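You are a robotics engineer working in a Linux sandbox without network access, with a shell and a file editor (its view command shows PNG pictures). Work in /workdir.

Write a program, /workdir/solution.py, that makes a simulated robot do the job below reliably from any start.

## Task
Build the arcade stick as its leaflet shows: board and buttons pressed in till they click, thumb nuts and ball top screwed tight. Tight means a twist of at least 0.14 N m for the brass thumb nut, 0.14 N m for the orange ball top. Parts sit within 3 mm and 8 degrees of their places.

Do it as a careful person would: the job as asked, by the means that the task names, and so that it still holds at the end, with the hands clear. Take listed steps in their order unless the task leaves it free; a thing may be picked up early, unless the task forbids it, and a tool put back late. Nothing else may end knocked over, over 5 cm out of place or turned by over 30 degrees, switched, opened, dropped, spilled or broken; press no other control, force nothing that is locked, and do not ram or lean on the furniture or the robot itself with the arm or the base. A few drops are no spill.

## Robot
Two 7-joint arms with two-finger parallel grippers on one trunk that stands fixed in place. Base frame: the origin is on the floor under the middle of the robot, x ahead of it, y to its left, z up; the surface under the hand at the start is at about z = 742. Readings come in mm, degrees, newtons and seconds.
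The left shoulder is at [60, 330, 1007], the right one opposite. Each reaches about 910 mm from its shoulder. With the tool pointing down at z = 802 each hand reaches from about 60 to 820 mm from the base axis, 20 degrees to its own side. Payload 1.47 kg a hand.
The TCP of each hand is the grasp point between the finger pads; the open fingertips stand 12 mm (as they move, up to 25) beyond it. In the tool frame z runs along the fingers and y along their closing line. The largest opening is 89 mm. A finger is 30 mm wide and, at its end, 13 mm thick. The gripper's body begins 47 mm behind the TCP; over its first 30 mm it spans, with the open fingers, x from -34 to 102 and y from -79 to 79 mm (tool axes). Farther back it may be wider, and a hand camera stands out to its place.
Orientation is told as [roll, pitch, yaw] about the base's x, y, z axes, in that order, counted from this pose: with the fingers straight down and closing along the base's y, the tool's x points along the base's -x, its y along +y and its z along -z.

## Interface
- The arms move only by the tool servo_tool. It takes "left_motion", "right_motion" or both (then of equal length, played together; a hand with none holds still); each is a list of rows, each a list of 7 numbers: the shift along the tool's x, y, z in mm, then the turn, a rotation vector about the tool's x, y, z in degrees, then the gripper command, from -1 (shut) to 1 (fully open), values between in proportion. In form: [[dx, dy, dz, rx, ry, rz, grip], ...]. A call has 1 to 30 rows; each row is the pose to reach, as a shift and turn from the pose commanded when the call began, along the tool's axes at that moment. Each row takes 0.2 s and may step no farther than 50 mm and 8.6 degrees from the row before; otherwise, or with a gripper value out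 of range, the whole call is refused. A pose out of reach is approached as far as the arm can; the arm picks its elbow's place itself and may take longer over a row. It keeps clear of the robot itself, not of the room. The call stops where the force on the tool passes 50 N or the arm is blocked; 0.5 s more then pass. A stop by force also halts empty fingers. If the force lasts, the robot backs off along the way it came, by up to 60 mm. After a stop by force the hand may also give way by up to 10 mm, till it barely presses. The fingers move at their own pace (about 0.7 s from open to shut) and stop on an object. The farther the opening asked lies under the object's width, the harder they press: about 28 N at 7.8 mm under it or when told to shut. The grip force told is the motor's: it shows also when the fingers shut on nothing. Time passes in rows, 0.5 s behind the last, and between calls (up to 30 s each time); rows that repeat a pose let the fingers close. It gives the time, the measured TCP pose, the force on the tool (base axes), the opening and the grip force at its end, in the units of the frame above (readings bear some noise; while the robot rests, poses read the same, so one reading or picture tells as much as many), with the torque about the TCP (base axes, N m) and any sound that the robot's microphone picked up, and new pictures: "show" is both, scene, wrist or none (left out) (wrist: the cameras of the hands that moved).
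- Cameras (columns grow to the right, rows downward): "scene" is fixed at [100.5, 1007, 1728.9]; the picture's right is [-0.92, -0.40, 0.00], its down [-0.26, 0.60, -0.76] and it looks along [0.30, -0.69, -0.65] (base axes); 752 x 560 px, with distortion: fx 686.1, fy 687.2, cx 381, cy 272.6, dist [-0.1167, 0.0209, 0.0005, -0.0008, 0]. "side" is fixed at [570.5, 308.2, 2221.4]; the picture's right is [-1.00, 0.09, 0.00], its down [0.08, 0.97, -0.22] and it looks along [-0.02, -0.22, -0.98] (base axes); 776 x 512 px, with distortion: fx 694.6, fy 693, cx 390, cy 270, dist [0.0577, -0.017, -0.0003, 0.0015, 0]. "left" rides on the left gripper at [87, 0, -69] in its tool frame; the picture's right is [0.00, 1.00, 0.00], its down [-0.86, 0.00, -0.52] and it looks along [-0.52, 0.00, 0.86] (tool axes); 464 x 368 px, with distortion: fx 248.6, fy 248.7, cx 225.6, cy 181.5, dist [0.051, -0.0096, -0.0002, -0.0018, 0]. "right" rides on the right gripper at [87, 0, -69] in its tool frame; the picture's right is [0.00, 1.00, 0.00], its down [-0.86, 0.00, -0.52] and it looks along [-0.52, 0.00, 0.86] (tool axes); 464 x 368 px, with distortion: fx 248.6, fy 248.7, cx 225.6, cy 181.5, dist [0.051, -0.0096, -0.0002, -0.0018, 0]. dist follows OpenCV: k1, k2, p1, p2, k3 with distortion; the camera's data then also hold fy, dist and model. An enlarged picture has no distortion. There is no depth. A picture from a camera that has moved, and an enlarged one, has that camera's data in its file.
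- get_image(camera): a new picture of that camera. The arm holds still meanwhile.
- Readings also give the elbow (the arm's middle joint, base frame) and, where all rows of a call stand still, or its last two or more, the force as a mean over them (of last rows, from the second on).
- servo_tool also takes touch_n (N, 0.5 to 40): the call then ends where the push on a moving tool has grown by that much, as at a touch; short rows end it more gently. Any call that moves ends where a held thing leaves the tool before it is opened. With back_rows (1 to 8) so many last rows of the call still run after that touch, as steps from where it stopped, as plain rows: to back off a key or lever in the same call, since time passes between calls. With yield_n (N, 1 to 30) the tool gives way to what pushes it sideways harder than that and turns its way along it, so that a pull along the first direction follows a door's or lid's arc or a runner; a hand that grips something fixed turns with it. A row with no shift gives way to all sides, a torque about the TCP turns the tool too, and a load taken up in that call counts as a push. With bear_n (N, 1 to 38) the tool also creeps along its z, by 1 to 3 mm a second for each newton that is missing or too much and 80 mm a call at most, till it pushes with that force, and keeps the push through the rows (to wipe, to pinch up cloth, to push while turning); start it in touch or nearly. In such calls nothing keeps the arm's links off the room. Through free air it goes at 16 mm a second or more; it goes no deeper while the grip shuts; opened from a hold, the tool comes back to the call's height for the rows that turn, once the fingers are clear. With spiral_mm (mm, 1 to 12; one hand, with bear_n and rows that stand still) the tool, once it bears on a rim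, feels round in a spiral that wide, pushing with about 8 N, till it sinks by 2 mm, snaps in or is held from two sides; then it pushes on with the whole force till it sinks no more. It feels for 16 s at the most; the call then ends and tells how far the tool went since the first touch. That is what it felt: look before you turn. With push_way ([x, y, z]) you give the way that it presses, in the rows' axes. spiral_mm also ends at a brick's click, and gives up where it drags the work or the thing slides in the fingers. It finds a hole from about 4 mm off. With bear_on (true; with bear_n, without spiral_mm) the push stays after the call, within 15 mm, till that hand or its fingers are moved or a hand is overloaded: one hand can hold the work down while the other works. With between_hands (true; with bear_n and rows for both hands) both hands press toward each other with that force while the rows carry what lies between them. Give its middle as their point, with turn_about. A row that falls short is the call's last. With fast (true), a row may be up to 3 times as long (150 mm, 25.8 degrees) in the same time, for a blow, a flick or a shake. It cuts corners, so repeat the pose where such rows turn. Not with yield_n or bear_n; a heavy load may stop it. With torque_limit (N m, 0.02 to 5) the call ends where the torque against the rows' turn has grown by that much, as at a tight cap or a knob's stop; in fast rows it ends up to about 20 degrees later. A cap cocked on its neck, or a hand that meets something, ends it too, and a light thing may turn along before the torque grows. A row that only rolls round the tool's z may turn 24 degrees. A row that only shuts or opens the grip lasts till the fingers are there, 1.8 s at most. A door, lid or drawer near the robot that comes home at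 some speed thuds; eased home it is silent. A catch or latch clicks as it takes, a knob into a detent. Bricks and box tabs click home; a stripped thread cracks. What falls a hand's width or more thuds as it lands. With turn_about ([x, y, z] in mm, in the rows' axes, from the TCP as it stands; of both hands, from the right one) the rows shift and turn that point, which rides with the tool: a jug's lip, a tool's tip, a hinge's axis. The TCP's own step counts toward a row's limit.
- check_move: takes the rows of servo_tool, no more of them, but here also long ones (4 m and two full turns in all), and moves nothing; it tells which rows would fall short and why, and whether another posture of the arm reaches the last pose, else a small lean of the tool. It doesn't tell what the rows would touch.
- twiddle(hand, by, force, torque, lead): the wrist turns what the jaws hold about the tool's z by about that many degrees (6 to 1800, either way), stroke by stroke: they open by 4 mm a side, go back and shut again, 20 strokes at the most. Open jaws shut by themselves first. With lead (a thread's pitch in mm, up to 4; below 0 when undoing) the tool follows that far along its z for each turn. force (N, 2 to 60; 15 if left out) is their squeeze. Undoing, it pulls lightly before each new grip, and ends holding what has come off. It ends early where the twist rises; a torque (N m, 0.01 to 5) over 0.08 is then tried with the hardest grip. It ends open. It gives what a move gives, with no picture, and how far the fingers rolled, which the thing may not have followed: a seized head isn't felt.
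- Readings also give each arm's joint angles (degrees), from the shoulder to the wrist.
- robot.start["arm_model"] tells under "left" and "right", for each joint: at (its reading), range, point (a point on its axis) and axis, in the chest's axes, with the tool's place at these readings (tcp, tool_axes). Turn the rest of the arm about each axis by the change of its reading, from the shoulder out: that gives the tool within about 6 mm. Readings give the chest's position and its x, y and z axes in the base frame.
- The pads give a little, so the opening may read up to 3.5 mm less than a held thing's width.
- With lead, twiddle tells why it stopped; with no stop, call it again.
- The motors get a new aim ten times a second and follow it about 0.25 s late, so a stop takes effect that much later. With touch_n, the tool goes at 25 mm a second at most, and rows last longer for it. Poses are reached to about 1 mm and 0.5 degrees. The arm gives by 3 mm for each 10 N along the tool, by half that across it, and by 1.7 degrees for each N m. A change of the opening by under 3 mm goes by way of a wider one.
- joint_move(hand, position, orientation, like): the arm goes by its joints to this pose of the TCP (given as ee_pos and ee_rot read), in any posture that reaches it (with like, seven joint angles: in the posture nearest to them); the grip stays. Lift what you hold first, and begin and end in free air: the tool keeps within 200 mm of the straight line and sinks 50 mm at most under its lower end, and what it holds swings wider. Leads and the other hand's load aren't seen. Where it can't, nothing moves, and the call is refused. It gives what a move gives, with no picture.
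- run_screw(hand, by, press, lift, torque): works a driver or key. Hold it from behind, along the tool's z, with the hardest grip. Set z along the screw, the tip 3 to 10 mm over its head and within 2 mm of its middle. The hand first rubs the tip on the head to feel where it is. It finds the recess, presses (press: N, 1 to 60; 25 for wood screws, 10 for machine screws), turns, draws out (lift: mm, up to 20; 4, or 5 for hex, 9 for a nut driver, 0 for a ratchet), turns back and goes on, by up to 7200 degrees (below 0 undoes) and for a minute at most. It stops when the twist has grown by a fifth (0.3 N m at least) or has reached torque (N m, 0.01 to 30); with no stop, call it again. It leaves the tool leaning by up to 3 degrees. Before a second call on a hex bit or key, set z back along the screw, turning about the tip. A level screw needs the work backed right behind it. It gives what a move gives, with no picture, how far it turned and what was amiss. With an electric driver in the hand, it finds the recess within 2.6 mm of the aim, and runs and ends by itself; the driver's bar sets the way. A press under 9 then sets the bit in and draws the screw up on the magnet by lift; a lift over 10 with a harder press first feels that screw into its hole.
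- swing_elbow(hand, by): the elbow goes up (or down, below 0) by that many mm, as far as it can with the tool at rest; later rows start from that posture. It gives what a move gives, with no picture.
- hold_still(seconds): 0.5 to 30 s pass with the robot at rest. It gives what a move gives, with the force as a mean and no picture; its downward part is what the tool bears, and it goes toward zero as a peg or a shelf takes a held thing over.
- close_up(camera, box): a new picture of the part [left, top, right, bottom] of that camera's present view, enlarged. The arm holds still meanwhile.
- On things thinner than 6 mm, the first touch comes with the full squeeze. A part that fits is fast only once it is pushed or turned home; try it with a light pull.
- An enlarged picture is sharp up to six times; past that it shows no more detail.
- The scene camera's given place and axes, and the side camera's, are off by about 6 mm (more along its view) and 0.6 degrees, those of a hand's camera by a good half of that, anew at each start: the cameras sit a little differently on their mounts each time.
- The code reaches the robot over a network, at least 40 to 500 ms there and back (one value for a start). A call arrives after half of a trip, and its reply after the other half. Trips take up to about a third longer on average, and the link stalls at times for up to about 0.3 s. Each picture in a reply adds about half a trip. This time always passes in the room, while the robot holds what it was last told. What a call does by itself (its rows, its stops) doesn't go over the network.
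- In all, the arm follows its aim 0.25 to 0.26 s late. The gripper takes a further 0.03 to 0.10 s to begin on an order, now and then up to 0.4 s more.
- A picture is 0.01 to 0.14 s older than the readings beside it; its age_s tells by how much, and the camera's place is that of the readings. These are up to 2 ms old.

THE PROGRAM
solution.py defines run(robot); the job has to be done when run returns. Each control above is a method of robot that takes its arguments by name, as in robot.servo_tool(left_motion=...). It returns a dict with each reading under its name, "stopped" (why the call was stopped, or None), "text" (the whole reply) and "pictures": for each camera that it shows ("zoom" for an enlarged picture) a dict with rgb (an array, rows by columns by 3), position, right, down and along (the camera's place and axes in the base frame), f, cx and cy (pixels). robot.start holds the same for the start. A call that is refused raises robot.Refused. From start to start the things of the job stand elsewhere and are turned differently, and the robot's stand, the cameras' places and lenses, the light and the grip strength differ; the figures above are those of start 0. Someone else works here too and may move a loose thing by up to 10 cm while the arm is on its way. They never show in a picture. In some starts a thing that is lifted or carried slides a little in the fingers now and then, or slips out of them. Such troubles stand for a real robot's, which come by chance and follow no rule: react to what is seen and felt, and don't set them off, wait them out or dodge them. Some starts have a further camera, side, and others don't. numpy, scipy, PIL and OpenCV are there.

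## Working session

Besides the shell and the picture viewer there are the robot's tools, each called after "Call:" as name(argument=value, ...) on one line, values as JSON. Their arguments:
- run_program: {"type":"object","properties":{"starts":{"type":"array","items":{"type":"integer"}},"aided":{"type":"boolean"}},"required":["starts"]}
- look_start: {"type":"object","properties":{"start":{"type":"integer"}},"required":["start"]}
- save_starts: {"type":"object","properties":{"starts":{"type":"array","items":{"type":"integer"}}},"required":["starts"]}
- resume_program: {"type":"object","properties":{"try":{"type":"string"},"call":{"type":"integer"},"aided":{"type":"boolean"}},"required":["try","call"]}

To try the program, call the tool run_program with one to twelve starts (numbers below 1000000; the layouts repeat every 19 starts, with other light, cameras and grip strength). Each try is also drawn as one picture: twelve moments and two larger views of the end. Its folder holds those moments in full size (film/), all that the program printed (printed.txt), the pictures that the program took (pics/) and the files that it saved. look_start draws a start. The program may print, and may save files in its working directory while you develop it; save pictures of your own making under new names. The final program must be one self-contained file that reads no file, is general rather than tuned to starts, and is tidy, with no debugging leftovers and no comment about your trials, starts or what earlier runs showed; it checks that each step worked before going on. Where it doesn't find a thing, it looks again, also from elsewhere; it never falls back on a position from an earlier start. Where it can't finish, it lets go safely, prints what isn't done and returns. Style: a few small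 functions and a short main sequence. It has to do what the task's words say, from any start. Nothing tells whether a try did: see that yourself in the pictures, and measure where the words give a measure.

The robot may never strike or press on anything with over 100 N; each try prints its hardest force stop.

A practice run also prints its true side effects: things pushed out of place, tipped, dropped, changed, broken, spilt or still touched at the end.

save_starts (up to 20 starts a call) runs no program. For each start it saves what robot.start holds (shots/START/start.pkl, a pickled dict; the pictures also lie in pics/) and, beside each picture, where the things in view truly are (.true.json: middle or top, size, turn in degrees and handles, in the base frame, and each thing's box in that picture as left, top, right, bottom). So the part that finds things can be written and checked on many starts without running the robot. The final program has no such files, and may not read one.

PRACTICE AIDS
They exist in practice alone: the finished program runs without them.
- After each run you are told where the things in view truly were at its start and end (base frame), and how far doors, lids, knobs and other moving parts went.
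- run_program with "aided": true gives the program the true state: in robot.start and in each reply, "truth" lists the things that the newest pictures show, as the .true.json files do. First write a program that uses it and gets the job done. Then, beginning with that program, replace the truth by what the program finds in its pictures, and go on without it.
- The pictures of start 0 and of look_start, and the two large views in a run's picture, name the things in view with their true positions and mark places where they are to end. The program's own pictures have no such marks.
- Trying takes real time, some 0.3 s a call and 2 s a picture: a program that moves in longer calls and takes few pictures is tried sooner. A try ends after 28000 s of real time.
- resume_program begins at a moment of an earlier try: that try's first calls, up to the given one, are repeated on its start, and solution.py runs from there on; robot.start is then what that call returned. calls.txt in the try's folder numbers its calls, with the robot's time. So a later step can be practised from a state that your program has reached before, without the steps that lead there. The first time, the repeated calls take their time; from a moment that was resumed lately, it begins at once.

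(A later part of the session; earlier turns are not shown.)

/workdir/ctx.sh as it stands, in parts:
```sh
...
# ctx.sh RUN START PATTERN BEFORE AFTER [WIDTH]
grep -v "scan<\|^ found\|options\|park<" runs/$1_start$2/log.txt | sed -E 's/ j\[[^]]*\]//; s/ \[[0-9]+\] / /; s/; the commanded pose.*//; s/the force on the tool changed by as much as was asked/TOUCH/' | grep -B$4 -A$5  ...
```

```bash
cd /workdir && grep -n "^STEP\|Looking again\|Stopped" runs/028_start69/log.txt | cut -c1-150; echo; sed -n 423,470p runs/028_start69/log.txt | sed -E 's/ j\[[^]]*\]//; s/; the commanded pose.*//; s/the force on the tool changed by as much as was asked/TOUCH/' | cut -c1-230
```

```text
74:STEP 0 lever unit [-80.  -4.   7.] t202 [432] cpu 45
116:STEP 1 board [40.   8.  13.5] t294 [532] cpu 49
164:STEP 2 top panel [ 0.  0. 50.] t387 [647] cpu 54
231:STEP 3 thumb nut [-118.   68.   53.] t498 [780] cpu 58
334:STEP 3 thumb nut [-118.   68.   53.] t727 [1098] cpu 110
423:STEP 4 thumb nut [-118.  -68.   53.] t1068 [1686] cpu 116
637:STEP 4 thumb nut [-118.  -68.   53.] t1460 [2239] cpu 196
702:STEP 4 thumb nut [-118.  -68.   53.] t1656 [2516] cpu 256
774:STEP 4 thumb nut [-118.  -68.   53.] t1864 [2824] cpu 316
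841:STEP 4 thumb nut [-118.  -68.   53.] t2064 [3094] cpu 370
906:STEP 4 thumb nut [-118.  -68.   53.] t2248 [3350] cpu 420
973:STEP 4 thumb nut [-118.  -68.   53.] t2436 [3647] cpu 467
1040:STEP 4 thumb nut [-118.  -68.   53.] t2632 [3902] cpu 514
1149:STEP 4 thumb nut [-118.  -68.   53.] t2894 [4311] cpu 571
1220:STEP 4 thumb nut [-118.  -68.   53.] t3093 [4612] cpu 619

STEP 4 thumb nut [-118.  -68.   53.] t1068 [1686] cpu 116
   options views_of [(0, 'l', 15, 0), (0, 'l', 45, 0), (0, 'l', 60, 0), (0, 'l', 75, 0)]
    t1074 [1691] r park<use<go_to_best [348.6, -520.4, 1008.4] [0.4, 0.0, -103.6] F[-0.4, -0.4, 0.1] o88.9 
    t1078 [1693] l travel<go_to_best [355.6, 236.6, 880.6] [0.0, 0.2, 75.1] F[0.6, -0.4, 0.8] o88.5 
   options views_of [(0, 'l', 15, 0), (0, 'l', 135, 0), (0, 'l', 150, 0), (0, 'l', 165, 0)]
    t1082 [1698] l travel<go_to_best [382.9, 241.0, 878.5] [-0.1, 0.1, 134.8] F[-0.9, 0.7, 0.4] o88.5 
  k041_id_thumb q 0.30 [372.06, 263.2, 746.44] yaw -6.3 tilt 30.0 moved [6.06, -4.8, -6.29]
SETBACK the thumb nut isn't where it was expected
   options views_of [(0, 'l', 0, 0), (0, 'l', 15, 0), (0, 'l', 30, 0), (0, 'l', 45, 0)]
    t1094 [1716] l park<use<go_to_best [350.0, 523.5, 1008.7] [-0.2, 0.0, 103.2] F[0.3, 0.3, 0.0] o88.5 
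    t1098 [1719] r travel<go_to_best [268.2, -308.9, 937.1] [0.1, -0.3, -164.7] F[0.4, -1.3, 0.4] o88.9 
   options views_of [(0, 'l', 0, 0), (0, 'l', 15, 0), (0, 'l', 30, 0), (0, 'l', 45, 0)]
    t1102 [1723] r travel<go_to_best [309.8, -336.5, 913.7] [-0.4, -19.8, 165.2] F[-0.6, -0.9, -0.7] o88.9 
  k042_id_thumb q 0.94 [235.95, -314.53, 794.96] yaw -0.0 tilt 0.0 moved [5.95, 3.47, -0.04] in case [-118.4, 68.5, 53.0]
   options advance [(15, 'l', 30, 0, True), (15, 'l', 30, 0, True), (15, 'r', 30, 0, True), (15, 'r', 30, 0, True)]
    t1109 [1733] r travel<go_to_best [241.0, -311.0, 869.5] [0.0, -0.2, -150.1] F[0.0, 1.0, -0.3] o88.9 
    t1110 [1736] r work_fingers<take<advance<mount [241.1, -311.1, 869.6] [0.0, -0.2, -150.2] F[0.4, 0.0, 0.6] o35.5 
  k043_take_thumb q 0.94 [235.96, -314.54, 794.96] yaw -0.0 tilt 0.0 moved [0.02, -0.02, 0.0] in case [-118.4, 68.5, 53.0]
    t1113 [1739] r settle<take<advance [242.3, -309.6, 836.9] [0.0, -0.2, -150.2] F[0.2, -0.1, -0.4] o35.5 
    t1115 [1741] r settle<take<advance [243.8, -311.0, 838.2] [0.1, 0.2, -149.8] F[0.1, 0.1, -0.6] o35.5 
    t1116 [1742] r settle<take<advance [243.1, -310.1, 837.0] [0.1, 0.2, -149.8] F[-0.6, 0.8, -0.5] o35.5 
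    t1120 [1745] r lower<take<advance [243.2, -309.8, 823.8] [-0.1, -0.3, -150.2] F[-0.3, 0.9, 0.4] o35.5 
    t1121 [1747] r work_fingers<take<advance<mount [243.4, -310.2, 823.9] [0.0, -0.3, -150.2] F[0.3, -1.3, 0.6] o22.2 
    t1122 [1749] r take<advance<mount [240.8, -309.8, 831.5] [-0.4, -0.5, -150.2] F[-3.3, -3.0, -6.8] o22.2 stopped in row 3 (right hand): TOUCH
    t1124 [1751] r lower<take<advance [241.3, -312.1, 825.3] [-0.2, -0.4, -150.0] F[-4.4, -5.8, -6.6] o22.2 
    t1126 [1754] r work_fingers<let_go<take<advance [241.0, -312.1, 823.8] [-0.1, -0.4, -150.0] F[1.2, 0.6, 1.0] o32.1 
    t1128 [1756] r let_go<take<advance [242.8, -311.5, 853.5] [0.0, 0.1, -150.0] F[0.2, 0.3, 0.4] o32.1 
   options views_of [(0, 'l', 0, 0), (0, 'l', 15, 0), (0, 'l', 30, 0), (0, 'l', 45, 0)]
    t1131 [1759] r travel<go_to_best [274.8, -324.1, 936.6] [0.1, -0.1, 164.9] F[-0.1, -0.1, 0.1] o88.9 
   options views_of [(0, 'l', 0, 0), (0, 'l', 15, 0), (0, 'l', 30, 0), (0, 'l', 45, 0)]
    t1135 [1763] r travel<go_to_best [316.0, -290.6, 914.9] [0.1, -20.0, -165.0] F[0.2, 0.0, -0.3] o88.9 
  k044_id_thumb q 0.93 [233.33, -316.17, 795.29] yaw -0.0 tilt 0.0 moved [-2.61, -1.64, 0.33] in case [-120.5, 70.8, 53.3]
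   options advance [(46, 'l', 90, 0, True), (46, 'l', 90, 0, True), (46, 'r', 90, 0, True), (46, 'r', 90, 0, True)]
    t1143 [1773] r travel<go_to_best [233.2, -316.3, 868.1] [-0.1, 0.1, -90.1] F[0.3, -0.5, 0.2] o88.9 
    t1144 [1775] r work_fingers<take<advance<mount [233.3, -316.3, 868.2] [-0.1, 0.1, -90.1] F[0.3, 0.4, -0.2] o35.0 
  k045_take_thumb q 0.95 [233.09, -316.28, 795.29] yaw -0.0 tilt 0.0 moved [-0.25, -0.11, -0.0] in case [-120.6, 71.0, 53.3]
    t1147 [1778] r settle<take<advance [231.5, -316.1, 838.9] [-0.1, 0.1, -90.1] F[-0.4, 0.3, 0.4] o35.0 
    t1148 [1779] r settle<take<advance [233.2, -316.1, 837.1] [-0.1, 0.1, -90.1] F[-0.2, -0.1, 0.1] o35.0 
    t1150 [1781] r lower<take<advance [233.9, -317.0, 823.1] [-0.1, 0.1, -90.1] F[0.4, -0.2, -0.5] o35.0 
    t1152 [1782] r work_fingers<take<advance<mount [233.0, -316.7, 823.2] [-0.2, 0.1, -90.1] F[-2.4, -0.1, 1.4] o21.9 
    t1154 [1786] r take<advance<mount [232.9, -316.7, 832.6] [-0.3, -0.2, -90.3] F[-2.4, -2.6, -7.2] o21.9 stopped in row 3 (right hand): TOUCH
    t1155 [1790] r lower<take<advance [231.5, -318.0, 824.9] [0.0, -0.5, -90.1] F[-1.7, -0.8, -6.9] o21.9 stopped in row 3 (right hand): TOUCH
    t1158 [1794] r work_fingers<let_go<take<advance [231.4, -318.1, 824.1] [0.0, -0.4, -90.1] F[0.2, -0.2, 0.2] o32.1 
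    t1159 [1795] r let_go<take<advance [231.9, -317.9, 852.2] [0.1, -0.4, -90.1] F[0.2, 0.2, -0.4] o32.1 
   options touch [(4, 'l', 105, 0), (4, 'l', 120, 0), (4, 'l', 135, 0), (4, 'l', -75, 0)]
    t1163 [1798] r travel<go_to_best [232.0, -315.5, 870.6] [0.1, 30.1, -74.9] F[0.2, -1.0, 0.4] o0.1 
    t1165 [1800] r settle<touch<drag [233.6, -315.0, 846.5] [0.1, 30.0, -74.9] F[-0.7, -0.1, -0.3] o0.1 
    t1167 [1801] r lower<touch<drag [234.3, -315.8, 836.5] [-0.4, 29.9, -75.2] F[0.6, 0.5, 1.5] o0.1 stopped in row 5 (right hand): TOUCH
```

```bash
cd /workdir && grep -n "found thumb\|found case\|found nut" runs/028_start69/log.txt | cut -c1-400 | head -12; cat src/b_kit.py
```

```text
65: found thumb nut [([626, 312, 742], 0, 0.93), ([468, 216, 750], 0, 0.87), ([504, 276, 750], 0, 0.8), ([544, -244, 750], 0, 0.62), ([323, 465, 753], 90, 0.63), ([386, -2, 750], 0, 0.62), ([372, 454, 750], 0, 0.59), ([344, 438, 753], 90, 0.55), ([732, 324, 742], 0, 0.58)]
325: found thumb nut [([366, 268, 753], 90, 0.56), ([230, -318, 795], 0, 0.55), ([382, 118, 753], 90, 0.55), ([338, 264, 753], 90, 0.54), ([290, 106, 753], 90, 0.54), ([306, 260, 753], 90, 0.53), ([338, 112, 753], 90, 0.52), ([276, 256, 753], 90, 0.52), ([332, 218, 753], 90, 0.5)]
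628: found thumb nut [([216, -320, 795], 0, 0.42), ([388, 126, 742], 0, 0.57), ([336, 250, 753], 90, 0.56), ([366, 254, 753], 90, 0.54), ([360, 130, 753], 90, 0.54), ([270, 242, 753], 90, 0.53), ([316, 124, 753], 90, 0.53), ([292, 108, 753], 90, 0.52), ([306, 246, 753], 90, 0.51)]
693: found thumb nut [([216, -320, 795], 0, 0.42), ([388, 126, 742], 0, 0.58), ([366, 252, 753], 90, 0.55), ([334, 248, 753], 90, 0.54), ([290, 106, 753], 90, 0.53), ([362, 130, 753], 90, 0.52), ([276, 242, 753], 90, 0.52), ([338, 112, 753], 90, 0.51), ([314, 110, 753], 90, 0.5)]
765: found thumb nut [([216, -320, 795], 0, 0.4), ([364, 268, 753], 90, 0.57), ([382, 118, 753], 90, 0.54), ([334, 264, 753], 90, 0.54), ([302, 260, 753], 90, 0.54), ([288, 106, 753], 90, 0.53), ([338, 112, 753], 90, 0.51), ([270, 256, 753], 90, 0.49), ([332, 216, 753], 90, 0.49)]
832: found thumb nut [([216, -320, 795], 0, 0.42), ([390, 126, 742], 0, 0.58), ([340, 250, 753], 90, 0.56), ([366, 254, 753], 90, 0.54), ([360, 130, 753], 90, 0.54), ([314, 124, 753], 90, 0.53), ([272, 242, 753], 90, 0.52), ([290, 108, 753], 90, 0.52), ([306, 246, 753], 90, 0.5)]
897: found thumb nut [([216, -320, 795], 0, 0.43), ([388, 126, 742], 0, 0.57), ([368, 252, 753], 90, 0.55), ([338, 250, 753], 90, 0.55), ([294, 108, 753], 90, 0.53), ([280, 242, 753], 90, 0.52), ([362, 130, 753], 90, 0.52), ([328, 112, 753], 90, 0.51), ([338, 166, 753], 90, 0.5)]
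964: found thumb nut [([216, -320, 795], 0, 0.36), ([364, 268, 753], 90, 0.57), ([334, 264, 753], 90, 0.54), ([300, 260, 753], 90, 0.54), ([382, 118, 753], 90, 0.54), ([288, 106, 753], 90, 0.53), ([272, 256, 753], 90, 0.5), ([334, 112, 753], 90, 0.51), ([338, 168, 753], 90, 0.49)]
1031: found thumb nut [([216, -320, 795], 0, 0.42), ([390, 126, 742], 0, 0.57), ([372, 262, 742], 0, 0.56), ([338, 250, 753], 90, 0.55), ([360, 130, 753], 90, 0.55), ([270, 242, 753], 90, 0.54), ([314, 124, 753], 90, 0.53), ([288, 106, 753], 90, 0.52), ([304, 246, 753], 90, 0.51)]
1140: found thumb nut [([216, -320, 795], 0, 0.43), ([390, 126, 742], 0, 0.57), ([368, 254, 753], 90, 0.55), ([338, 250, 753], 90, 0.55), ([296, 108, 753], 90, 0.54), ([276, 242, 753], 90, 0.52), ([364, 130, 753], 90, 0.52), ([328, 112, 753], 90, 0.51), ([306, 246, 753], 90, 0.5)]
1211: found thumb nut [([216, -320, 795], 0, 0.4), ([366, 268, 753], 90, 0.58), ([386, 118, 753], 90, 0.55), ([334, 264, 753], 90, 0.55), ([302, 260, 753], 90, 0.54), ([286, 106, 753], 90, 0.54), ([336, 112, 753], 90, 0.51), ([272, 256, 753], 90, 0.5), ([332, 212, 753], 90, 0.5)]
# ---------------------------------------------------------------- the kit, in mm above each part's underside

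TABLE = 742.0
TRAY, STAND, RIM, LID = 8.0, 20.0, 50.0, 53.0
HOLES = {"red": [(-10, 5), (-10, -33)], "yellow": [(26, 19), (26, -19)], "green": [(62, 19), (62, -19)],
         "blue": [(98, 13), (98, -25)], "white": [(-30, 58), (6, 58)]}
STUDS = [(-118, 68), (-118, -68), (118, 68), (118, -68)]
SHAFT, POSTS = (-80, -4), (40, 8)
STRIPE = np.array([(-130, -48.8), (-44.1, -48.8), (-23.3, -64.8), (130, -64.8)])
STRIPE_SIDE = np.array([(0, 4.2), (2.6, 4.2), (2.6, 4.2), (0, 4.2)])
SIGNS = [(a, b) for a in (-1, 1) for b in (-1, 1)]
ANY_TURN = range(0, 360, 15)

# Hue in degrees, saturation and brightness, each from and to.
COLOURS = {"red": [-15, 10, 0.45, 1, 30, 999], "orange": [10, 35, 0.55, 1, 30, 999],
           "yellow": [36, 66, 0.25, 1, 30, 999], "green": [110, 170, 0.35, 1, 30, 999],
           "blue": [205, 240, 0.45, 1, 30, 999], "white": [-99, 360, 0, 0.14, 90, 999],
           "black": [-99, 360, 0, 1, 0, 105], "mat": [170, 206, 0.12, 0.45, 100, 999],
           "wood": [25, 62, 0.22, 0.62, 70, 999], "stripe": [8, 30, 0.22, 1, 130, 999],
           "brass": [34, 70, 0.1, 0.9, 40, 999], "bush": [38, 70, 0.4, 1, 30, 999],
           "glossy green": [100, 170, 0.13, 1, 20, 999]}


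@dataclass(eq=False)
class Part:
    name: str
    shape: Shape
    height: float
    radius: float
    spots: dict = None             # for each of its colours, points that show it
    period: float = 0.0            # the turn after which it looks the same; 0 for round parts
    levels: tuple = (0.0, TRAY)    # heights above the bench at which it may stand
    tilts: tuple = ()              # at which it may lie, besides upright
    match: float = 0.4             # the least share of its edges that a close picture must show
    grips: tuple = ()              # the closing line's turn, and the part's width along it
    band: float = 0.0              # the height at which the pads take it
    bite: float = 0.0              # how far the fingertips reach past that
    turns: tuple = ANY_TURN        # in which it fits its place
    lean: float = 5.0              # how far the hand may lean there
    depths: tuple = ()             # heights above its place at which it meets it, is caught, and is let go
    crown: float = 0.0             # the height at which it is pressed till it clicks
    lead: float = 0.0              # of its thread

    @property
    def middle(self):
        return self.height / 2 * UP

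    @property
    def sure(self):
        """The share of its edges that leaves no doubt about how it lies."""
        return self.match + 0.15


def button(colour, bore):
    shape = Shape(cylinders=[(0, 0, bore - 0.45, 1, 25), (0, 0, bore + 1.6, 25, 27.5), (0, 0, bore - 2.6, 27.5, 31.7)])
    return Part(colour + " button", shape, 32, bore + 1.6, {colour: circle(24 * UP, bore - 7, 8)},
                tilts=(40, 90, 140, 180), match=0.5, grips=[(0, 2 * bore + 3.2)], band=26, bite=6,
                depths=(24.5, 22.5, 14.5), crown=32.8)


CASE = Part("case", Shape(
    cylinders=[(POSTS[0] + 26 * a, POSTS[1] + 14 * b, 3.9, 8, 14) for a, b in SIGNS],
    boxes=[(128.5 * s, 0, 3, 160, 0, RIM) for s in (-1, 1)] + [(0, 78.5 * s, 260, 3, 0, RIM) for s in (-1, 1)]
    + [(*stud, 18, 18, 8, RIM) for stud in STUDS] + [(SHAFT[0] + 30 * s, SHAFT[1], 3.2, 63, 8, 18) for s in (-1, 1)]
    + [(SHAFT[0], SHAFT[1] + 30 * s, 63, 3.2, 8, 18) for s in (-1, 1)], step=4),
    66, 150, {"black": rectangle(*SHAFT, 60, 60, 13, 15)}, period=360, levels=(0,), match=0.35)
CASE_ROOM = Shape(boxes=[(0, 0, 260, 160, 0, 120)])
PANEL = Part("top panel", Shape(
    marks=[circle((*hole, 3), 12 if colour == "white" else 15) for colour in HOLES for hole in HOLES[colour]]
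    + [circle((*stud, 3), 3, 8) for stud in STUDS] + [circle((*SHAFT, 3), 12), circle((*SHAFT, 3), 29, 60)]
    + [polyline(STRIPE + s * STRIPE_SIDE, 3, 3) for s in (-1, 1)] + [rectangle(0, 0, 260, 160, 3, 8)]),
    3, 150, {"stripe": polyline(STRIPE, 3, 10)}, period=360,
    levels=(STAND, RIM, RIM + 14, 0), bite=3, turns=[0], lean=60, depths=(24, 3, -1))
LEVER = Part("lever unit", Shape(
    cylinders=[(0, 0, 4.4, 42, 72), (0, 0, 3, 72, 81)], boxes=[(0, 0, 55.2, 55.2, 0, 21), (0, 0, 55.8, 55.8, 41, 42)],
    marks=[circle((21 * a, 21 * b, 42), 2.5, 12) for a, b in SIGNS]
    + [line((27.6 * a, 27.6 * b, 0), (27.6 * a, 27.6 * b, 21), 3) for a, b in SIGNS],
    cores=[(0, 0, 52, 52, 21, 41)], step=3),
    82, 40, {}, period=90, tilts=(20, 45, 90, 123), match=0.46, grips=[(0, 56)], band=41, bite=16, turns=[0, 180],
    depths=(11, 3, -2))
FALLEN_LEVER = replace(LEVER, spots={"black": rectangle(0, 0, 48, 48, 10, 12)})
BOARD = Part("board", Shape(
    boxes=[(0, 0, 62, 37.6, 0, 1.6), (0, -15.2, 52, 6, 1.6, 8.6), (0, 14, 12.5, 9.4, 1.6, 9.1)],
    marks=[circle((26 * s, 14, 1.6), 2, 12) for s in (-1, 1)]),
    9, 36, {"green": rectangle(0, 3, 48, 12, 1.6, 8)}, period=360, levels=(STAND, TRAY, 0), tilts=(90, 180),
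    match=0.5, grips=[(0, 37.6), (90, 62), (180, 37.6), (270, 62)], band=1, bite=4, turns=[0],
    depths=(6, 3, -2), crown=2)
NUT = Part("thumb nut", Shape(
    cylinders=[(0, 0, 6.5, 0, 3), (0, 0, 10.75, 3, 12)], marks=[circle(12 * UP, 2.8, 16), circle(0 * UP, 3.6, 16)],
    step=1.2), 12, 11, {"brass": circle(9 * UP, 6, 8)}, tilts=(40, 90, 180), match=0.6, grips=[(0, 21.5)],
    band=8.5, bite=5, depths=(13, 8, 3), lead=0.8)
BUTTONS = {colour: button(colour, 12 if colour == "white" else 15) for colour in HOLES}
SLEEVE = Part("sleeve", Shape(
    cylinders=[(0, 0, 6.25, 0, 29.4)], marks=[circle(z * UP, 4.75) for z in (0, 29.4)], step=1.5),
    29.4, 6.25, {"orange": line(2 * UP, 22 * UP, 3)}, tilts=(40, 90), match=0.5, grips=[(0, 12.5)], band=20,
    bite=7, depths=(40, 20, 2))
WASHER = Part("dust washer", Shape(cylinders=[(0, 0, 18.9, 0, 2)], marks=[circle(z * UP, 7) for z in (0, 2)]),
              2, 19, {"black": circle(UP, 13, 12)}, levels=(STAND, TRAY, 0), tilts=(20, 42, 65, 90), match=0.5,
              grips=[(0, 37.8)], band=1, bite=7, lean=35, depths=(26, 17, 7))
BALL = Part("ball top", Shape(spheres=[(16.0, 17.4)]), 33.4, 17.4, {"orange": circle(16 * UP, 10, 8)}, match=0.5,
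            grips=[(0, 34.8)], band=16, bite=8, depths=(9, 6, 2), lead=1.0)

# The leaflet's steps: each part and its place in the case's frame.
STEPS = [(LEVER, (*SHAFT, 7)), (BOARD, (*POSTS, 13.5)), (PANEL, (0, 0, RIM)), *[(NUT, (*stud, LID)) for stud in STUDS],
         *[(BUTTONS[colour], (*hole, 28.5)) for colour in HOLES for hole in HOLES[colour]],
         (SLEEVE, (*SHAFT, 49)), (WASHER, (*SHAFT, LID)), (BALL, (*SHAFT, 80.3))]
LOOSE = {part for part, _ in STEPS}
CROSSWISE = [upright((20, 0, RIM), turn) for turn in (-90, 90)]


def is_covered(steps):
    return any(part is PANEL for part, _ in steps)


def lid_with(steps):
    """The panel, with all that stands out of it after these steps."""
    cylinders = [(x + place[0], y + place[1], radius, max(bottom + place[2], LID) - RIM, top + place[2] - RIM)
                 for part, place in steps for x, y, radius, bottom, top in part.shape.cylinders if top + place[2] > LID]
    return replace(PANEL, shape=Shape(cylinders, marks=PANEL.shape.fixed, step=3))


def levelled(part, pose):
    return centred(upright(0 * UP, yaw_of(pose)), part.middle, carry(pose, part.middle))


def resting(part, levels, tilts):
    """Poses over the origin in which the part may rest."""
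    poses = []
    for tilt in tilts:
        period = 360 if tilt % 180 else part.period
        for yaw in np.arange(0, period, min(30, 350 / part.radius)) if period else [0]:
            pose = centred(upright(0 * UP, yaw) @ frame(turn=(tilt, 0, 0)), part.middle, part.middle)
            lowest = part.shape.lowest(pose) if tilt else 0
            poses += [raised(pose, level - lowest) for level in levels]
    return poses
```

```bash
cd /workdir && sed -n 270,300p runs/028_start69/log.txt | sed -E 's/; the commanded pose.*//; s/the force on the tool changed by as much as was asked/TOUCH/' | cut -c1-260; echo ......; sed -n 334,422p runs/028_start69/log.txt | grep -v options | sed -E 's/ j\[[^]]*\]//; s/; the commanded pose.*//; s/the force on the tool changed by as much as was asked/TOUCH/' | cut -c1-220
```

```text
    check left_ left hand would fall short: row 1, 2 (row 1: the arm would meet the other arm; short by 54.0 mm and 0.0 degrees; another posture of the arm reaches the last pose)
    t566 [869] l park<can_visit<go_to_best [235.7, -313.9, 838.3] [-1.7, -0.1, 35.9] F[0.1, -0.4, -0.3] o88.7 j[43, 60, 57, 70, -50, 73, -46] left hand out of reach, approached as far as the arm can: row 1 (row 1: the arm would meet the other arm; short by 28.
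    t566 [870] l park<can_visit<go_to_best [235.7, -313.9, 838.3] [-1.7, -0.1, 35.9] F[0.6, 0.1, 0.2] o88.7 j[43, 60, 57, 70, -50, 73, -46] left hand out of reach, approached as far as the arm can: row 1 (row 1: the arm would meet the other arm; short by 42.0 
    t568 [872] l park<can_visit<go_to_best [235.7, -313.9, 838.3] [-1.7, -0.1, 35.9] F[-0.5, -0.1, 0.1] o88.7 j[43, 60, 57, 70, -50, 73, -46] left hand out of reach, approached as far as the arm can: row 1 (row 1: the arm would meet the other arm; short by 44.
    t572 [876] l park<can_visit<go_to_best [350.7, 517.7, 1005.1] [0.0, 0.0, 103.5] F[0.1, -0.5, 0.0] o88.7 j[-118, 77, 127, 129, -55, 108, -56] 
    t576 [880] l park<can_visit<go_to_best<views_of [350.2, 520.4, 1007.5] [0.1, -0.1, 103.3] F[-0.7, -1.2, -0.6] o88.7 j[-27, -25, -5, 135, -3, 71, -108] 
    t582 [885] l travel<go_to_best [259.8, -181.5, 943.5] [0.1, 17.2, 53.3] F[-0.5, -0.4, -0.2] o88.7 j[18, 16, 50, 111, 4, 50, -64] 
    t584 [887] l travel<go_to_best [246.3, -300.4, 931.0] [0.2, 19.9, 45.2] F[-0.3, -0.7, -0.7] o88.7 j[37, 40, 44, 82, -10, 58, -59] 
   options views_of [(0, 'l', 120, 0), (0, 'l', 135, 0), (0, 'l', 150, 0), (0, 'l', 165, 0)]
    check left_ left hand would fall short: row 4, 5, 6, 7 (row 4: the arm would meet the other arm; short by 11.0 mm and 20.0 degrees; no clear posture reaches the last pose from here)
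    check left_ left hand would fall short: row 4, 5, 6, 7 (row 4: the arm would meet the other arm; short by 12.0 mm and 28.0 degrees; no clear posture reaches the last pose from here)
    check left_ left hand would fall short: row 3, 4, 5, 6, 7 (row 3: the arm would meet the other arm; short by 2.0 mm and 25.0 degrees; another posture of the arm reaches the last pose)
    t591 [896] l park<can_visit<go_to_best [337.8, 403.8, 994.5] [0.2, 3.0, 94.6] F[-0.1, -0.1, -0.1] o88.7 j[-20, -37, 2, 145, 4, 73, -105] 
    t593 [898] l park<can_visit<go_to_best [352.0, 519.4, 1009.9] [0.0, -0.2, 103.1] F[-0.1, 0.6, 0.6] o88.7 j[-26, -25, -6, 134, -3, 71, -107] 
    t599 [902] l travel<go_to_best [275.9, -186.1, 943.3] [0.2, 0.0, -165.2] F[-0.2, 0.1, 0.6] o88.7 j[-55, -50, 97, 94, 51, 82, 51] 
    t601 [904] l travel<go_to_best [262.3, -305.9, 931.0] [0.0, -0.1, -149.7] F[0.1, 0.2, 0.8] o88.7 j[-77, -62, 108, 57, 58, 92, 81] 
  k032_id_thumb q 0.93 [235.98, -314.66, 799.84] yaw 35.9 tilt 0.0 moved [-0.54, -0.24, 0.84] in case [-118.7, 68.9, 57.8]
   options screw [(0, 'l', 95, 0), (0, 'r', -165, 0)]
    check left_ left hand would fall short: row 5, 6, 7, 8, 9, 10, 11, 12, 13, 14 (row 5: the arm would meet the other arm; short by 3.0 mm and 7.0 degrees; another posture of the arm reaches the last pose)
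    t608 [911] l park<can_visit<go_to_best [336.6, 402.9, 1000.1] [0.0, -0.3, 118.5] F[0.3, -0.4, 0.4] o88.7 j[-22, -38, 6, 145, 4, 74, -80] 
    t610 [913] l park<can_visit<go_to_best [349.2, 519.6, 1006.8] [-0.1, 0.1, 103.2] F[-0.2, 0.6, -0.2] o88.7 j[-25, -26, -7, 135, -3, 71, -107] 
    t616 [919] l travel<go_to_best [254.2, -192.6, 907.5] [-0.1, 0.1, 96.4] F[-0.8, 0.3, -0.4] o88.7 j[-62, -33, 121, 100, 31, 65, -34] 
    t618 [922] l travel<go_to_best [240.0, -298.8, 892.8] [0.1, 0.0, 95.5] F[0.0, 0.7, -0.2] o88.7 j[-96, -42, 165, 71, 11, 69, -16] left hand out of reach, approached as far as the arm can: row 3 (row 3: the arm would meet the other arm; short by 18.0 mm and 
    t620 [923] l travel<go_to_best [239.3, -298.9, 893.1] [0.1, 0.0, 95.5] F[-0.2, -0.1, -0.4] o88.7 j[-98, -41, 168, 71, 9, 69, -15] left hand out of reach, approached as far as the arm can: row 1 (row 1: the arm would meet the other arm; short by 32.0 mm and
SETBACK the left hand didn't get there: out of reach
    t625 [928] l scan<scan<survey [366.6, 394.2, 973.1] [0.1, 0.3, 70.8] F[1.1, 0.5, -0.5] o0.0 j[-120, 61, 128, 141, -44, 88, -79] 
    t627 [930] l scan<scan<survey [390.3, 507.9, 987.1] [0.1, -0.2, 66.4] F[-0.2, 0.5, -0.3] o0.0 j[-120, 62, 119, 128, -51, 93, -97] 
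    t631 [933] l scan<scan<survey [387.7, 311.1, 987.6] [0.2, -0.3, 34.5] F[0.6, 0.2, 0.6] o0.0 j[-102, 59, 127, 137, -43, 89, -101] 
    t634 [937] l scan<scan<survey [393.7, 110.8, 987.0] [-0.4, -0.1, 4.5] F[0.6, -0.1, 0.2] o0.0 j[-68, 42, 117, 126, -38, 78, -110] 
    t638 [941] l scan<scan<survey [559.6, 108.1, 985.3] [-0.1, 0.0, 14.1] F[-0.3, 1.3, 0.6] o0.0 j[-35, 40, 80, 94, -40, 81, -116] 
    t641 [946] l scan<scan<survey [557.3, 311.2, 989.9] [0.2, -0.3, 35.9] F[-0.5, 0.4, 0.2] o0.0 j[-72, 36, 92, 106, -37, 78, -115] 
......
STEP 3 thumb nut [-118.   68.   53.] t727 [1098] cpu 110
    t761 [1132] r travel<go_to_best [274.3, -314.8, 943.7] [-0.3, -0.1, -179.9] F[-0.3, -0.5, -0.8] o88.4 
    t765 [1138] r travel<go_to_best [308.1, -272.6, 918.8] [0.2, -20.0, -150.3] F[-0.1, 0.6, -0.3] o88.4 
  k034_id_thumb q 0.93 [236.08, -314.59, 799.99] yaw 35.9 tilt 0.0 moved [0.1, 0.07, 0.15] in case [-118.7, 68.8, 58.0]
    t770 [1146] r travel<go_to_best [237.3, -313.2, 864.1] [0.1, -0.1, -164.7] F[-0.4, 0.4, 0.7] o88.4 
    t772 [1149] r settle<screw<fasten [235.6, -314.5, 842.9] [0.1, -0.1, -165.0] F[-0.5, 0.5, -0.3] o33.3 
    t773 [1150] r lower<screw<fasten [235.7, -314.5, 843.1] [0.1, -0.1, -165.0] F[-0.1, 1.0, 0.3] o33.3 right hand out of reach, approached as far as the arm can: row 2 (row 2: the arm would meet the robot's body; short 
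    t774 [1153] r work_fingers<screw<fasten<mount [235.7, -314.5, 843.1] [0.1, -0.1, -165.0] F[-0.4, -0.2, -0.3] o0.3 
    t775 [1155] r bear<screw<fasten<mount [235.7, -314.5, 843.1] [0.1, -0.1, -165.0] F[0.7, -0.2, -1.1] o0.3 right hand out of reach, approached as far as the arm can: row 1 (row 1: the arm would meet the robot's body; s
    t778 [1158] r twiddle<tighten<screw<fasten [235.7, -314.5, 843.1] [0.1, -0.1, -165.0] F[0.0, 1.0, 0.2] o0.3 fingers rolled: 0.0 | strokes: 0 | stopped: the jaws are shut, and hold nothing
    t780 [1161] r twiddle<tighten<screw<fasten [235.7, -314.5, 843.1] [0.1, -0.1, -165.0] F[-0.3, 0.6, -0.4] o0.3 fingers rolled: 0.0 | strokes: 0 | stopped: the jaws are shut, and hold nothing
    t782 [1164] r twiddle<tighten<screw<fasten [235.7, -314.5, 843.1] [0.1, -0.1, -165.0] F[0.9, -0.4, 0.7] o0.3 fingers rolled: 0.0 | strokes: 0 | stopped: the jaws are shut, and hold nothing
    t784 [1167] r twiddle<tighten<screw<fasten [235.7, -314.5, 843.1] [0.1, -0.1, -165.0] F[0.0, 0.3, 0.7] o0.3 fingers rolled: 0.0 | strokes: 0 | stopped: the jaws are shut, and hold nothing
    t786 [1168] r work_fingers<let_go<screw<fasten [235.7, -314.5, 843.1] [0.1, -0.1, -165.0] F[0.8, -0.6, -0.4] o9.9 
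    t787 [1170] r let_go<screw<fasten [235.3, -315.0, 868.3] [0.1, -0.1, -165.0] F[0.4, 0.1, -0.1] o9.9 
  k035_follow_case_top q 0.84 [322.15, -208.85, 792.0] yaw 80.6 tilt 0.0 moved [0.39, -0.31, -0.0] in case [-0.2, -0.4, 50.0]
    t791 [1176] r travel<go_to_best [271.0, -296.2, 937.5] [-0.4, 0.2, -150.3] F[-0.7, 0.3, -0.3] o88.9 
    t795 [1181] r travel<go_to_best [318.2, -310.0, 911.9] [0.1, -20.0, -180.0] F[0.5, -0.4, -0.5] o88.9 
  k036_id_thumb q 0.92 [236.07, -314.32, 799.99] yaw 80.6 tilt 0.0 moved [0.25, -0.15, 4.99] in case [-118.1, 67.7, 58.0]
    t800 [1189] r park<use<go_to_best [349.8, -520.0, 1007.4] [0.1, 0.1, -103.3] F[0.1, 0.3, 0.4] o88.9 
    t806 [1196] l travel<go_to_best [250.7, -197.1, 909.3] [0.0, -0.1, 96.4] F[0.0, 0.3, 0.0] o88.5 
    t808 [1200] l travel<go_to_best [234.1, -312.6, 868.1] [-0.3, 0.1, 95.1] F[-0.1, 0.1, -0.4] o88.5 
    t810 [1203] l settle<screw<fasten [236.9, -313.3, 840.4] [0.1, 0.3, 95.1] F[-0.2, -0.3, 0.3] o33.8 
    t811 [1205] l settle<screw<fasten [236.1, -314.7, 843.8] [0.3, -0.1, 95.6] F[0.1, 0.1, -0.3] o33.8 
    t813 [1207] l lower<screw<fasten [235.6, -314.5, 829.4] [0.3, -0.1, 95.6] F[-0.2, 0.1, -0.1] o33.8 
    t814 [1210] l work_fingers<screw<fasten<mount [236.0, -314.4, 829.4] [-0.2, -0.3, 95.6] F[0.4, -0.4, 1.0] o22.0 
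    t816 [1215] l bear<screw<fasten<mount [236.0, -314.4, 829.4] [-0.2, -0.3, 95.6] F[-0.2, 1.8, 3.8] o22.0 
    t882 [1344] l twiddle<tighten<screw<fasten [235.7, -314.7, 828.2] [0.2, -0.7, -45.5] F[0.3, -0.5, 0.0] o33.4 fingers rolled: 800.0 | strokes: 9
    t885 [1352] l twiddle<tighten<screw<fasten [235.7, -314.7, 828.3] [0.2, -0.7, -45.5] F[-0.1, 0.4, 0.3] o21.6 fingers rolled: 0.0 | strokes: 0 | stopped: the arm has no room for the strokes
    t887 [1358] l twiddle<tighten<screw<fasten [235.7, -314.7, 828.3] [0.2, -0.7, -45.5] F[-0.3, -0.1, 1.3] o21.6 fingers rolled: 0.0 | strokes: 0 | stopped: the arm has no room for the strokes
    t890 [1364] l twiddle<tighten<screw<fasten [235.7, -314.7, 828.3] [0.2, -0.7, -45.5] F[-0.5, -0.4, -0.3] o21.6 fingers rolled: 0.0 | strokes: 0 | stopped: the arm has no room for the strokes
    t891 [1366] l work_fingers<let_go<screw<fasten [235.7, -314.7, 828.3] [0.2, -0.7, -45.5] F[-0.4, 0.8, 0.6] o31.5 
    t893 [1368] l let_go<screw<fasten [236.0, -315.4, 852.9] [0.2, -0.7, -45.5] F[0.1, 0.3, -0.2] o31.5 
  k037_follow_case_top q 0.81 [322.49, -208.6, 792.0] yaw 80.9 tilt 0.0 moved [0.41, 1.32, 0.0] in case [1.4, -0.2, 50.0]
    check left_ left hand would fall short: row 3, 4, 5, 6, 7 (row 3: the arm would meet the other arm; short by 8.0 mm and 6.0 degrees; no clear posture reaches the last pose from here; it does with the tool turned by [
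    check left_ left hand would fall short: row 3, 4, 5, 6, 7 (row 3: the arm would meet the other arm; short by 9.0 mm and 10.0 degrees; no clear posture reaches the last pose from here; it does with the tool turned by 
    check left_ left hand would fall short: row 3, 4, 5, 6, 7 (row 3: the arm would meet the other arm; short by 7.0 mm and 2.0 degrees; no clear posture reaches the last pose from here; it does with the tool turned by [
    check left_ left hand would fall short: row 3, 4, 5, 6, 7 (row 3: the arm would meet the other arm; short by 10.0 mm and 15.0 degrees; no clear posture reaches the last pose from here)
    check left_ left hand would fall short: row 3, 4, 5, 6, 7 (row 3: the arm would meet the other arm; short by 11.0 mm and 18.0 degrees; no clear posture reaches the last pose from here; it does with the tool turned by
    check left_ left hand would fall short: row 3, 4, 5, 6, 7 (row 3: the arm would meet the other arm; short by 7.0 mm and 20.0 degrees; another posture of the arm reaches the last pose)
    t900 [1380] l park<can_visit<go_to_best [331.7, 397.2, 990.3] [0.0, 0.4, 82.2] F[-0.1, -0.8, 0.3] o88.8 
    t902 [1381] l park<can_visit<go_to_best [350.5, 519.3, 1006.7] [-0.2, -0.4, 103.4] F[-0.3, -0.1, -0.1] o88.8 
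    t906 [1386] l park<can_visit<go_to_best<views_of [350.1, 519.6, 1007.3] [0.0, 0.0, 103.2] F[0.9, 0.2, -0.9] o88.8 
    t912 [1392] l travel<go_to_best [257.4, -178.8, 940.1] [0.5, 17.0, 79.2] F[-0.6, -0.3, 0.3] o88.8 
    t915 [1395] l travel<go_to_best [236.0, -296.1, 929.7] [-0.4, 20.0, 75.0] F[1.0, 0.6, 0.4] o88.8 
    check left_ left hand would fall short: row 4, 5, 6, 7 (row 4: the arm would meet the other arm; short by 2.0 mm and 7.0 degrees; no clear posture reaches the last pose from here; it does with the tool turned by [-15
    check left_ left hand would fall short: row 5, 6, 7 (row 5: the arm would meet the other arm; short by 9.0 mm and 23.0 degrees; no clear posture reaches the last pose from here; it does with the tool turned by [-21.0
    check left_ left hand would fall short: row 4, 5, 6, 7 (row 4: the arm would meet the other arm; short by 3.0 mm and 14.0 degrees; no clear posture reaches the last pose from here; it does with the tool turned by [-4
    t922 [1404] l travel<go_to_best [263.1, -317.2, 927.4] [0.0, -0.2, 179.8] F[0.1, 0.6, 0.2] o88.8 
  k038_id_thumb q 0.91 [235.83, -314.51, 798.49] yaw 80.9 tilt 0.0 moved [-0.87, -0.14, 3.49] in case [-118.3, 68.8, 56.5]
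    t928 [1412] l travel<go_to_best [237.0, -315.2, 863.3] [-0.1, 0.0, 95.4] F[-0.5, -0.1, -0.4] o88.8 
    t930 [1413] l settle<screw<fasten [234.9, -315.4, 842.0] [-0.1, 0.1, 95.3] F[-0.3, 0.2, -0.4] o33.6 
    t931 [1415] l settle<screw<fasten [235.6, -313.8, 841.0] [-0.1, 0.0, 95.3] F[-0.2, -1.4, -0.8] o33.6 
    t932 [1416] l settle<screw<fasten [235.6, -313.9, 841.1] [-0.1, 0.1, 95.3] F[0.0, 0.2, -0.4] o33.6 
    t934 [1418] l settle<screw<fasten [235.8, -314.8, 840.9] [-0.1, 0.1, 95.3] F[-0.1, 0.0, 0.5] o33.6 
    t936 [1420] l lower<screw<fasten [235.5, -315.4, 827.9] [-0.1, 0.1, 95.3] F[-0.5, 0.2, 0.7] o33.6 
    t937 [1422] l work_fingers<screw<fasten<mount [236.0, -314.8, 828.1] [0.2, -0.1, 95.4] F[3.2, -0.1, 1.1] o21.4 
    t939 [1429] l bear<screw<fasten<mount [236.0, -314.9, 828.1] [0.3, -0.2, 95.3] F[2.3, 1.3, 3.4] o21.4 
    t998 [1565] l twiddle<tighten<screw<fasten [236.3, -315.7, 825.1] [0.0, 0.0, -75.9] F[-0.5, -0.8, -0.2] o32.6 fingers rolled: 1070.0 | strokes: 7
    t1032 [1637] l twiddle<tighten<screw<fasten [236.1, -314.7, 824.5] [0.5, 0.2, 22.5] F[0.1, -0.2, 0.3] o32.6 fingers rolled: 302.0 | strokes: 4 | stopped: the twist at the wrist rose to the torque asked for
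    t1043 [1654] l twiddle<tighten<screw<fasten [236.0, -314.6, 824.4] [0.4, 0.1, 19.6] F[-0.3, -0.5, -0.1] o32.6 fingers rolled: 1.0 | strokes: 2 | stopped: the twist at the wrist rose to the torque asked for
    t1044 [1655] l work_fingers<let_go<screw<fasten [236.0, -314.6, 824.4] [0.4, 0.1, 19.6] F[0.2, 0.6, 0.6] o42.3 
    t1046 [1658] l let_go<screw<fasten [235.3, -313.4, 848.6] [0.4, 0.1, 19.6] F[0.3, 0.4, 0.7] o42.3 
  k039_follow_case_top q 0.74 [322.41, -208.53, 792.0] yaw 80.8 tilt 0.0 moved [0.45, -1.03, 0.0] in case [-0.9, -0.6, 50.0]
    check left_ left hand would fall short: row 3, 4, 5, 6, 7 (row 3: the arm would meet the other arm; short by 7.0 mm and 6.0 degrees; no clear posture reaches the last pose from here; it does with the tool turned by [
    check left_ left hand would fall short: row 3, 4, 5, 6, 7 (row 3: the arm would meet the other arm; short by 5.0 mm and 2.0 degrees; no clear posture reaches the last pose from here; it does with the tool turned by [
    check left_ left hand would fall short: row 4, 5, 6, 7 (row 4: the arm would meet the other arm; short by 14.0 mm and 1.0 degrees; no clear posture reaches the last pose from here)
    check left_ left hand would fall short: row 3, 4, 5, 6, 7 (row 3: the arm would meet the other arm; short by 9.0 mm and 11.0 degrees; no clear posture reaches the last pose from here; it does with the tool turned by 
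    check left_ left hand would fall short: row 4, 5, 6, 7 (row 4: the arm would meet the other arm; short by 11.0 mm and 3.0 degrees; no clear posture reaches the last pose from here; it does with the tool turned by [-1
    t1052 [1667] l travel<go_to_best [217.3, -332.4, 928.2] [0.0, 0.0, 45.1] F[0.5, 0.0, -0.4] o88.5 
    check left_ left hand would fall short: row 3, 4, 5, 6, 7 (row 3: the arm would meet the other arm; short by 3.0 mm and 8.0 degrees; no clear posture reaches the last pose from here; it does with the tool turned by [
    check left_ left hand would fall short: row 3, 4, 5, 6, 7 (row 3: the arm would meet the other arm; short by 5.0 mm and 12.0 degrees; no clear posture reaches the last pose from here; it does with the tool turned by 
    t1059 [1675] l park<use<go_to_best [329.4, 401.3, 996.8] [0.3, -0.1, 95.0] F[-0.5, 0.0, 0.1] o88.5 
    t1061 [1677] l park<use<go_to_best [351.4, 515.5, 1008.0] [-0.2, 0.2, 103.0] F[0.4, 0.3, 0.2] o88.5 
    t1063 [1679] l park<use<go_to_best<views_of [349.6, 520.2, 1006.5] [0.1, -0.1, 103.3] F[0.3, 0.0, 0.5] o88.5 
    t1068 [1683] r travel<go_to_best [315.5, -334.7, 912.8] [0.1, -20.2, 165.3] F[0.2, 0.3, 0.0] o88.9 
  k040_id_thumb q 0.94 [235.93, -314.38, 795.29] yaw 80.8 tilt 0.0 moved [-0.56, -0.19, 0.29] in case [-118.3, 68.5, 53.3]
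DONE thumb nut case [322.41, -208.53, 742.0] yaw 80.8 tilt 0.0
```

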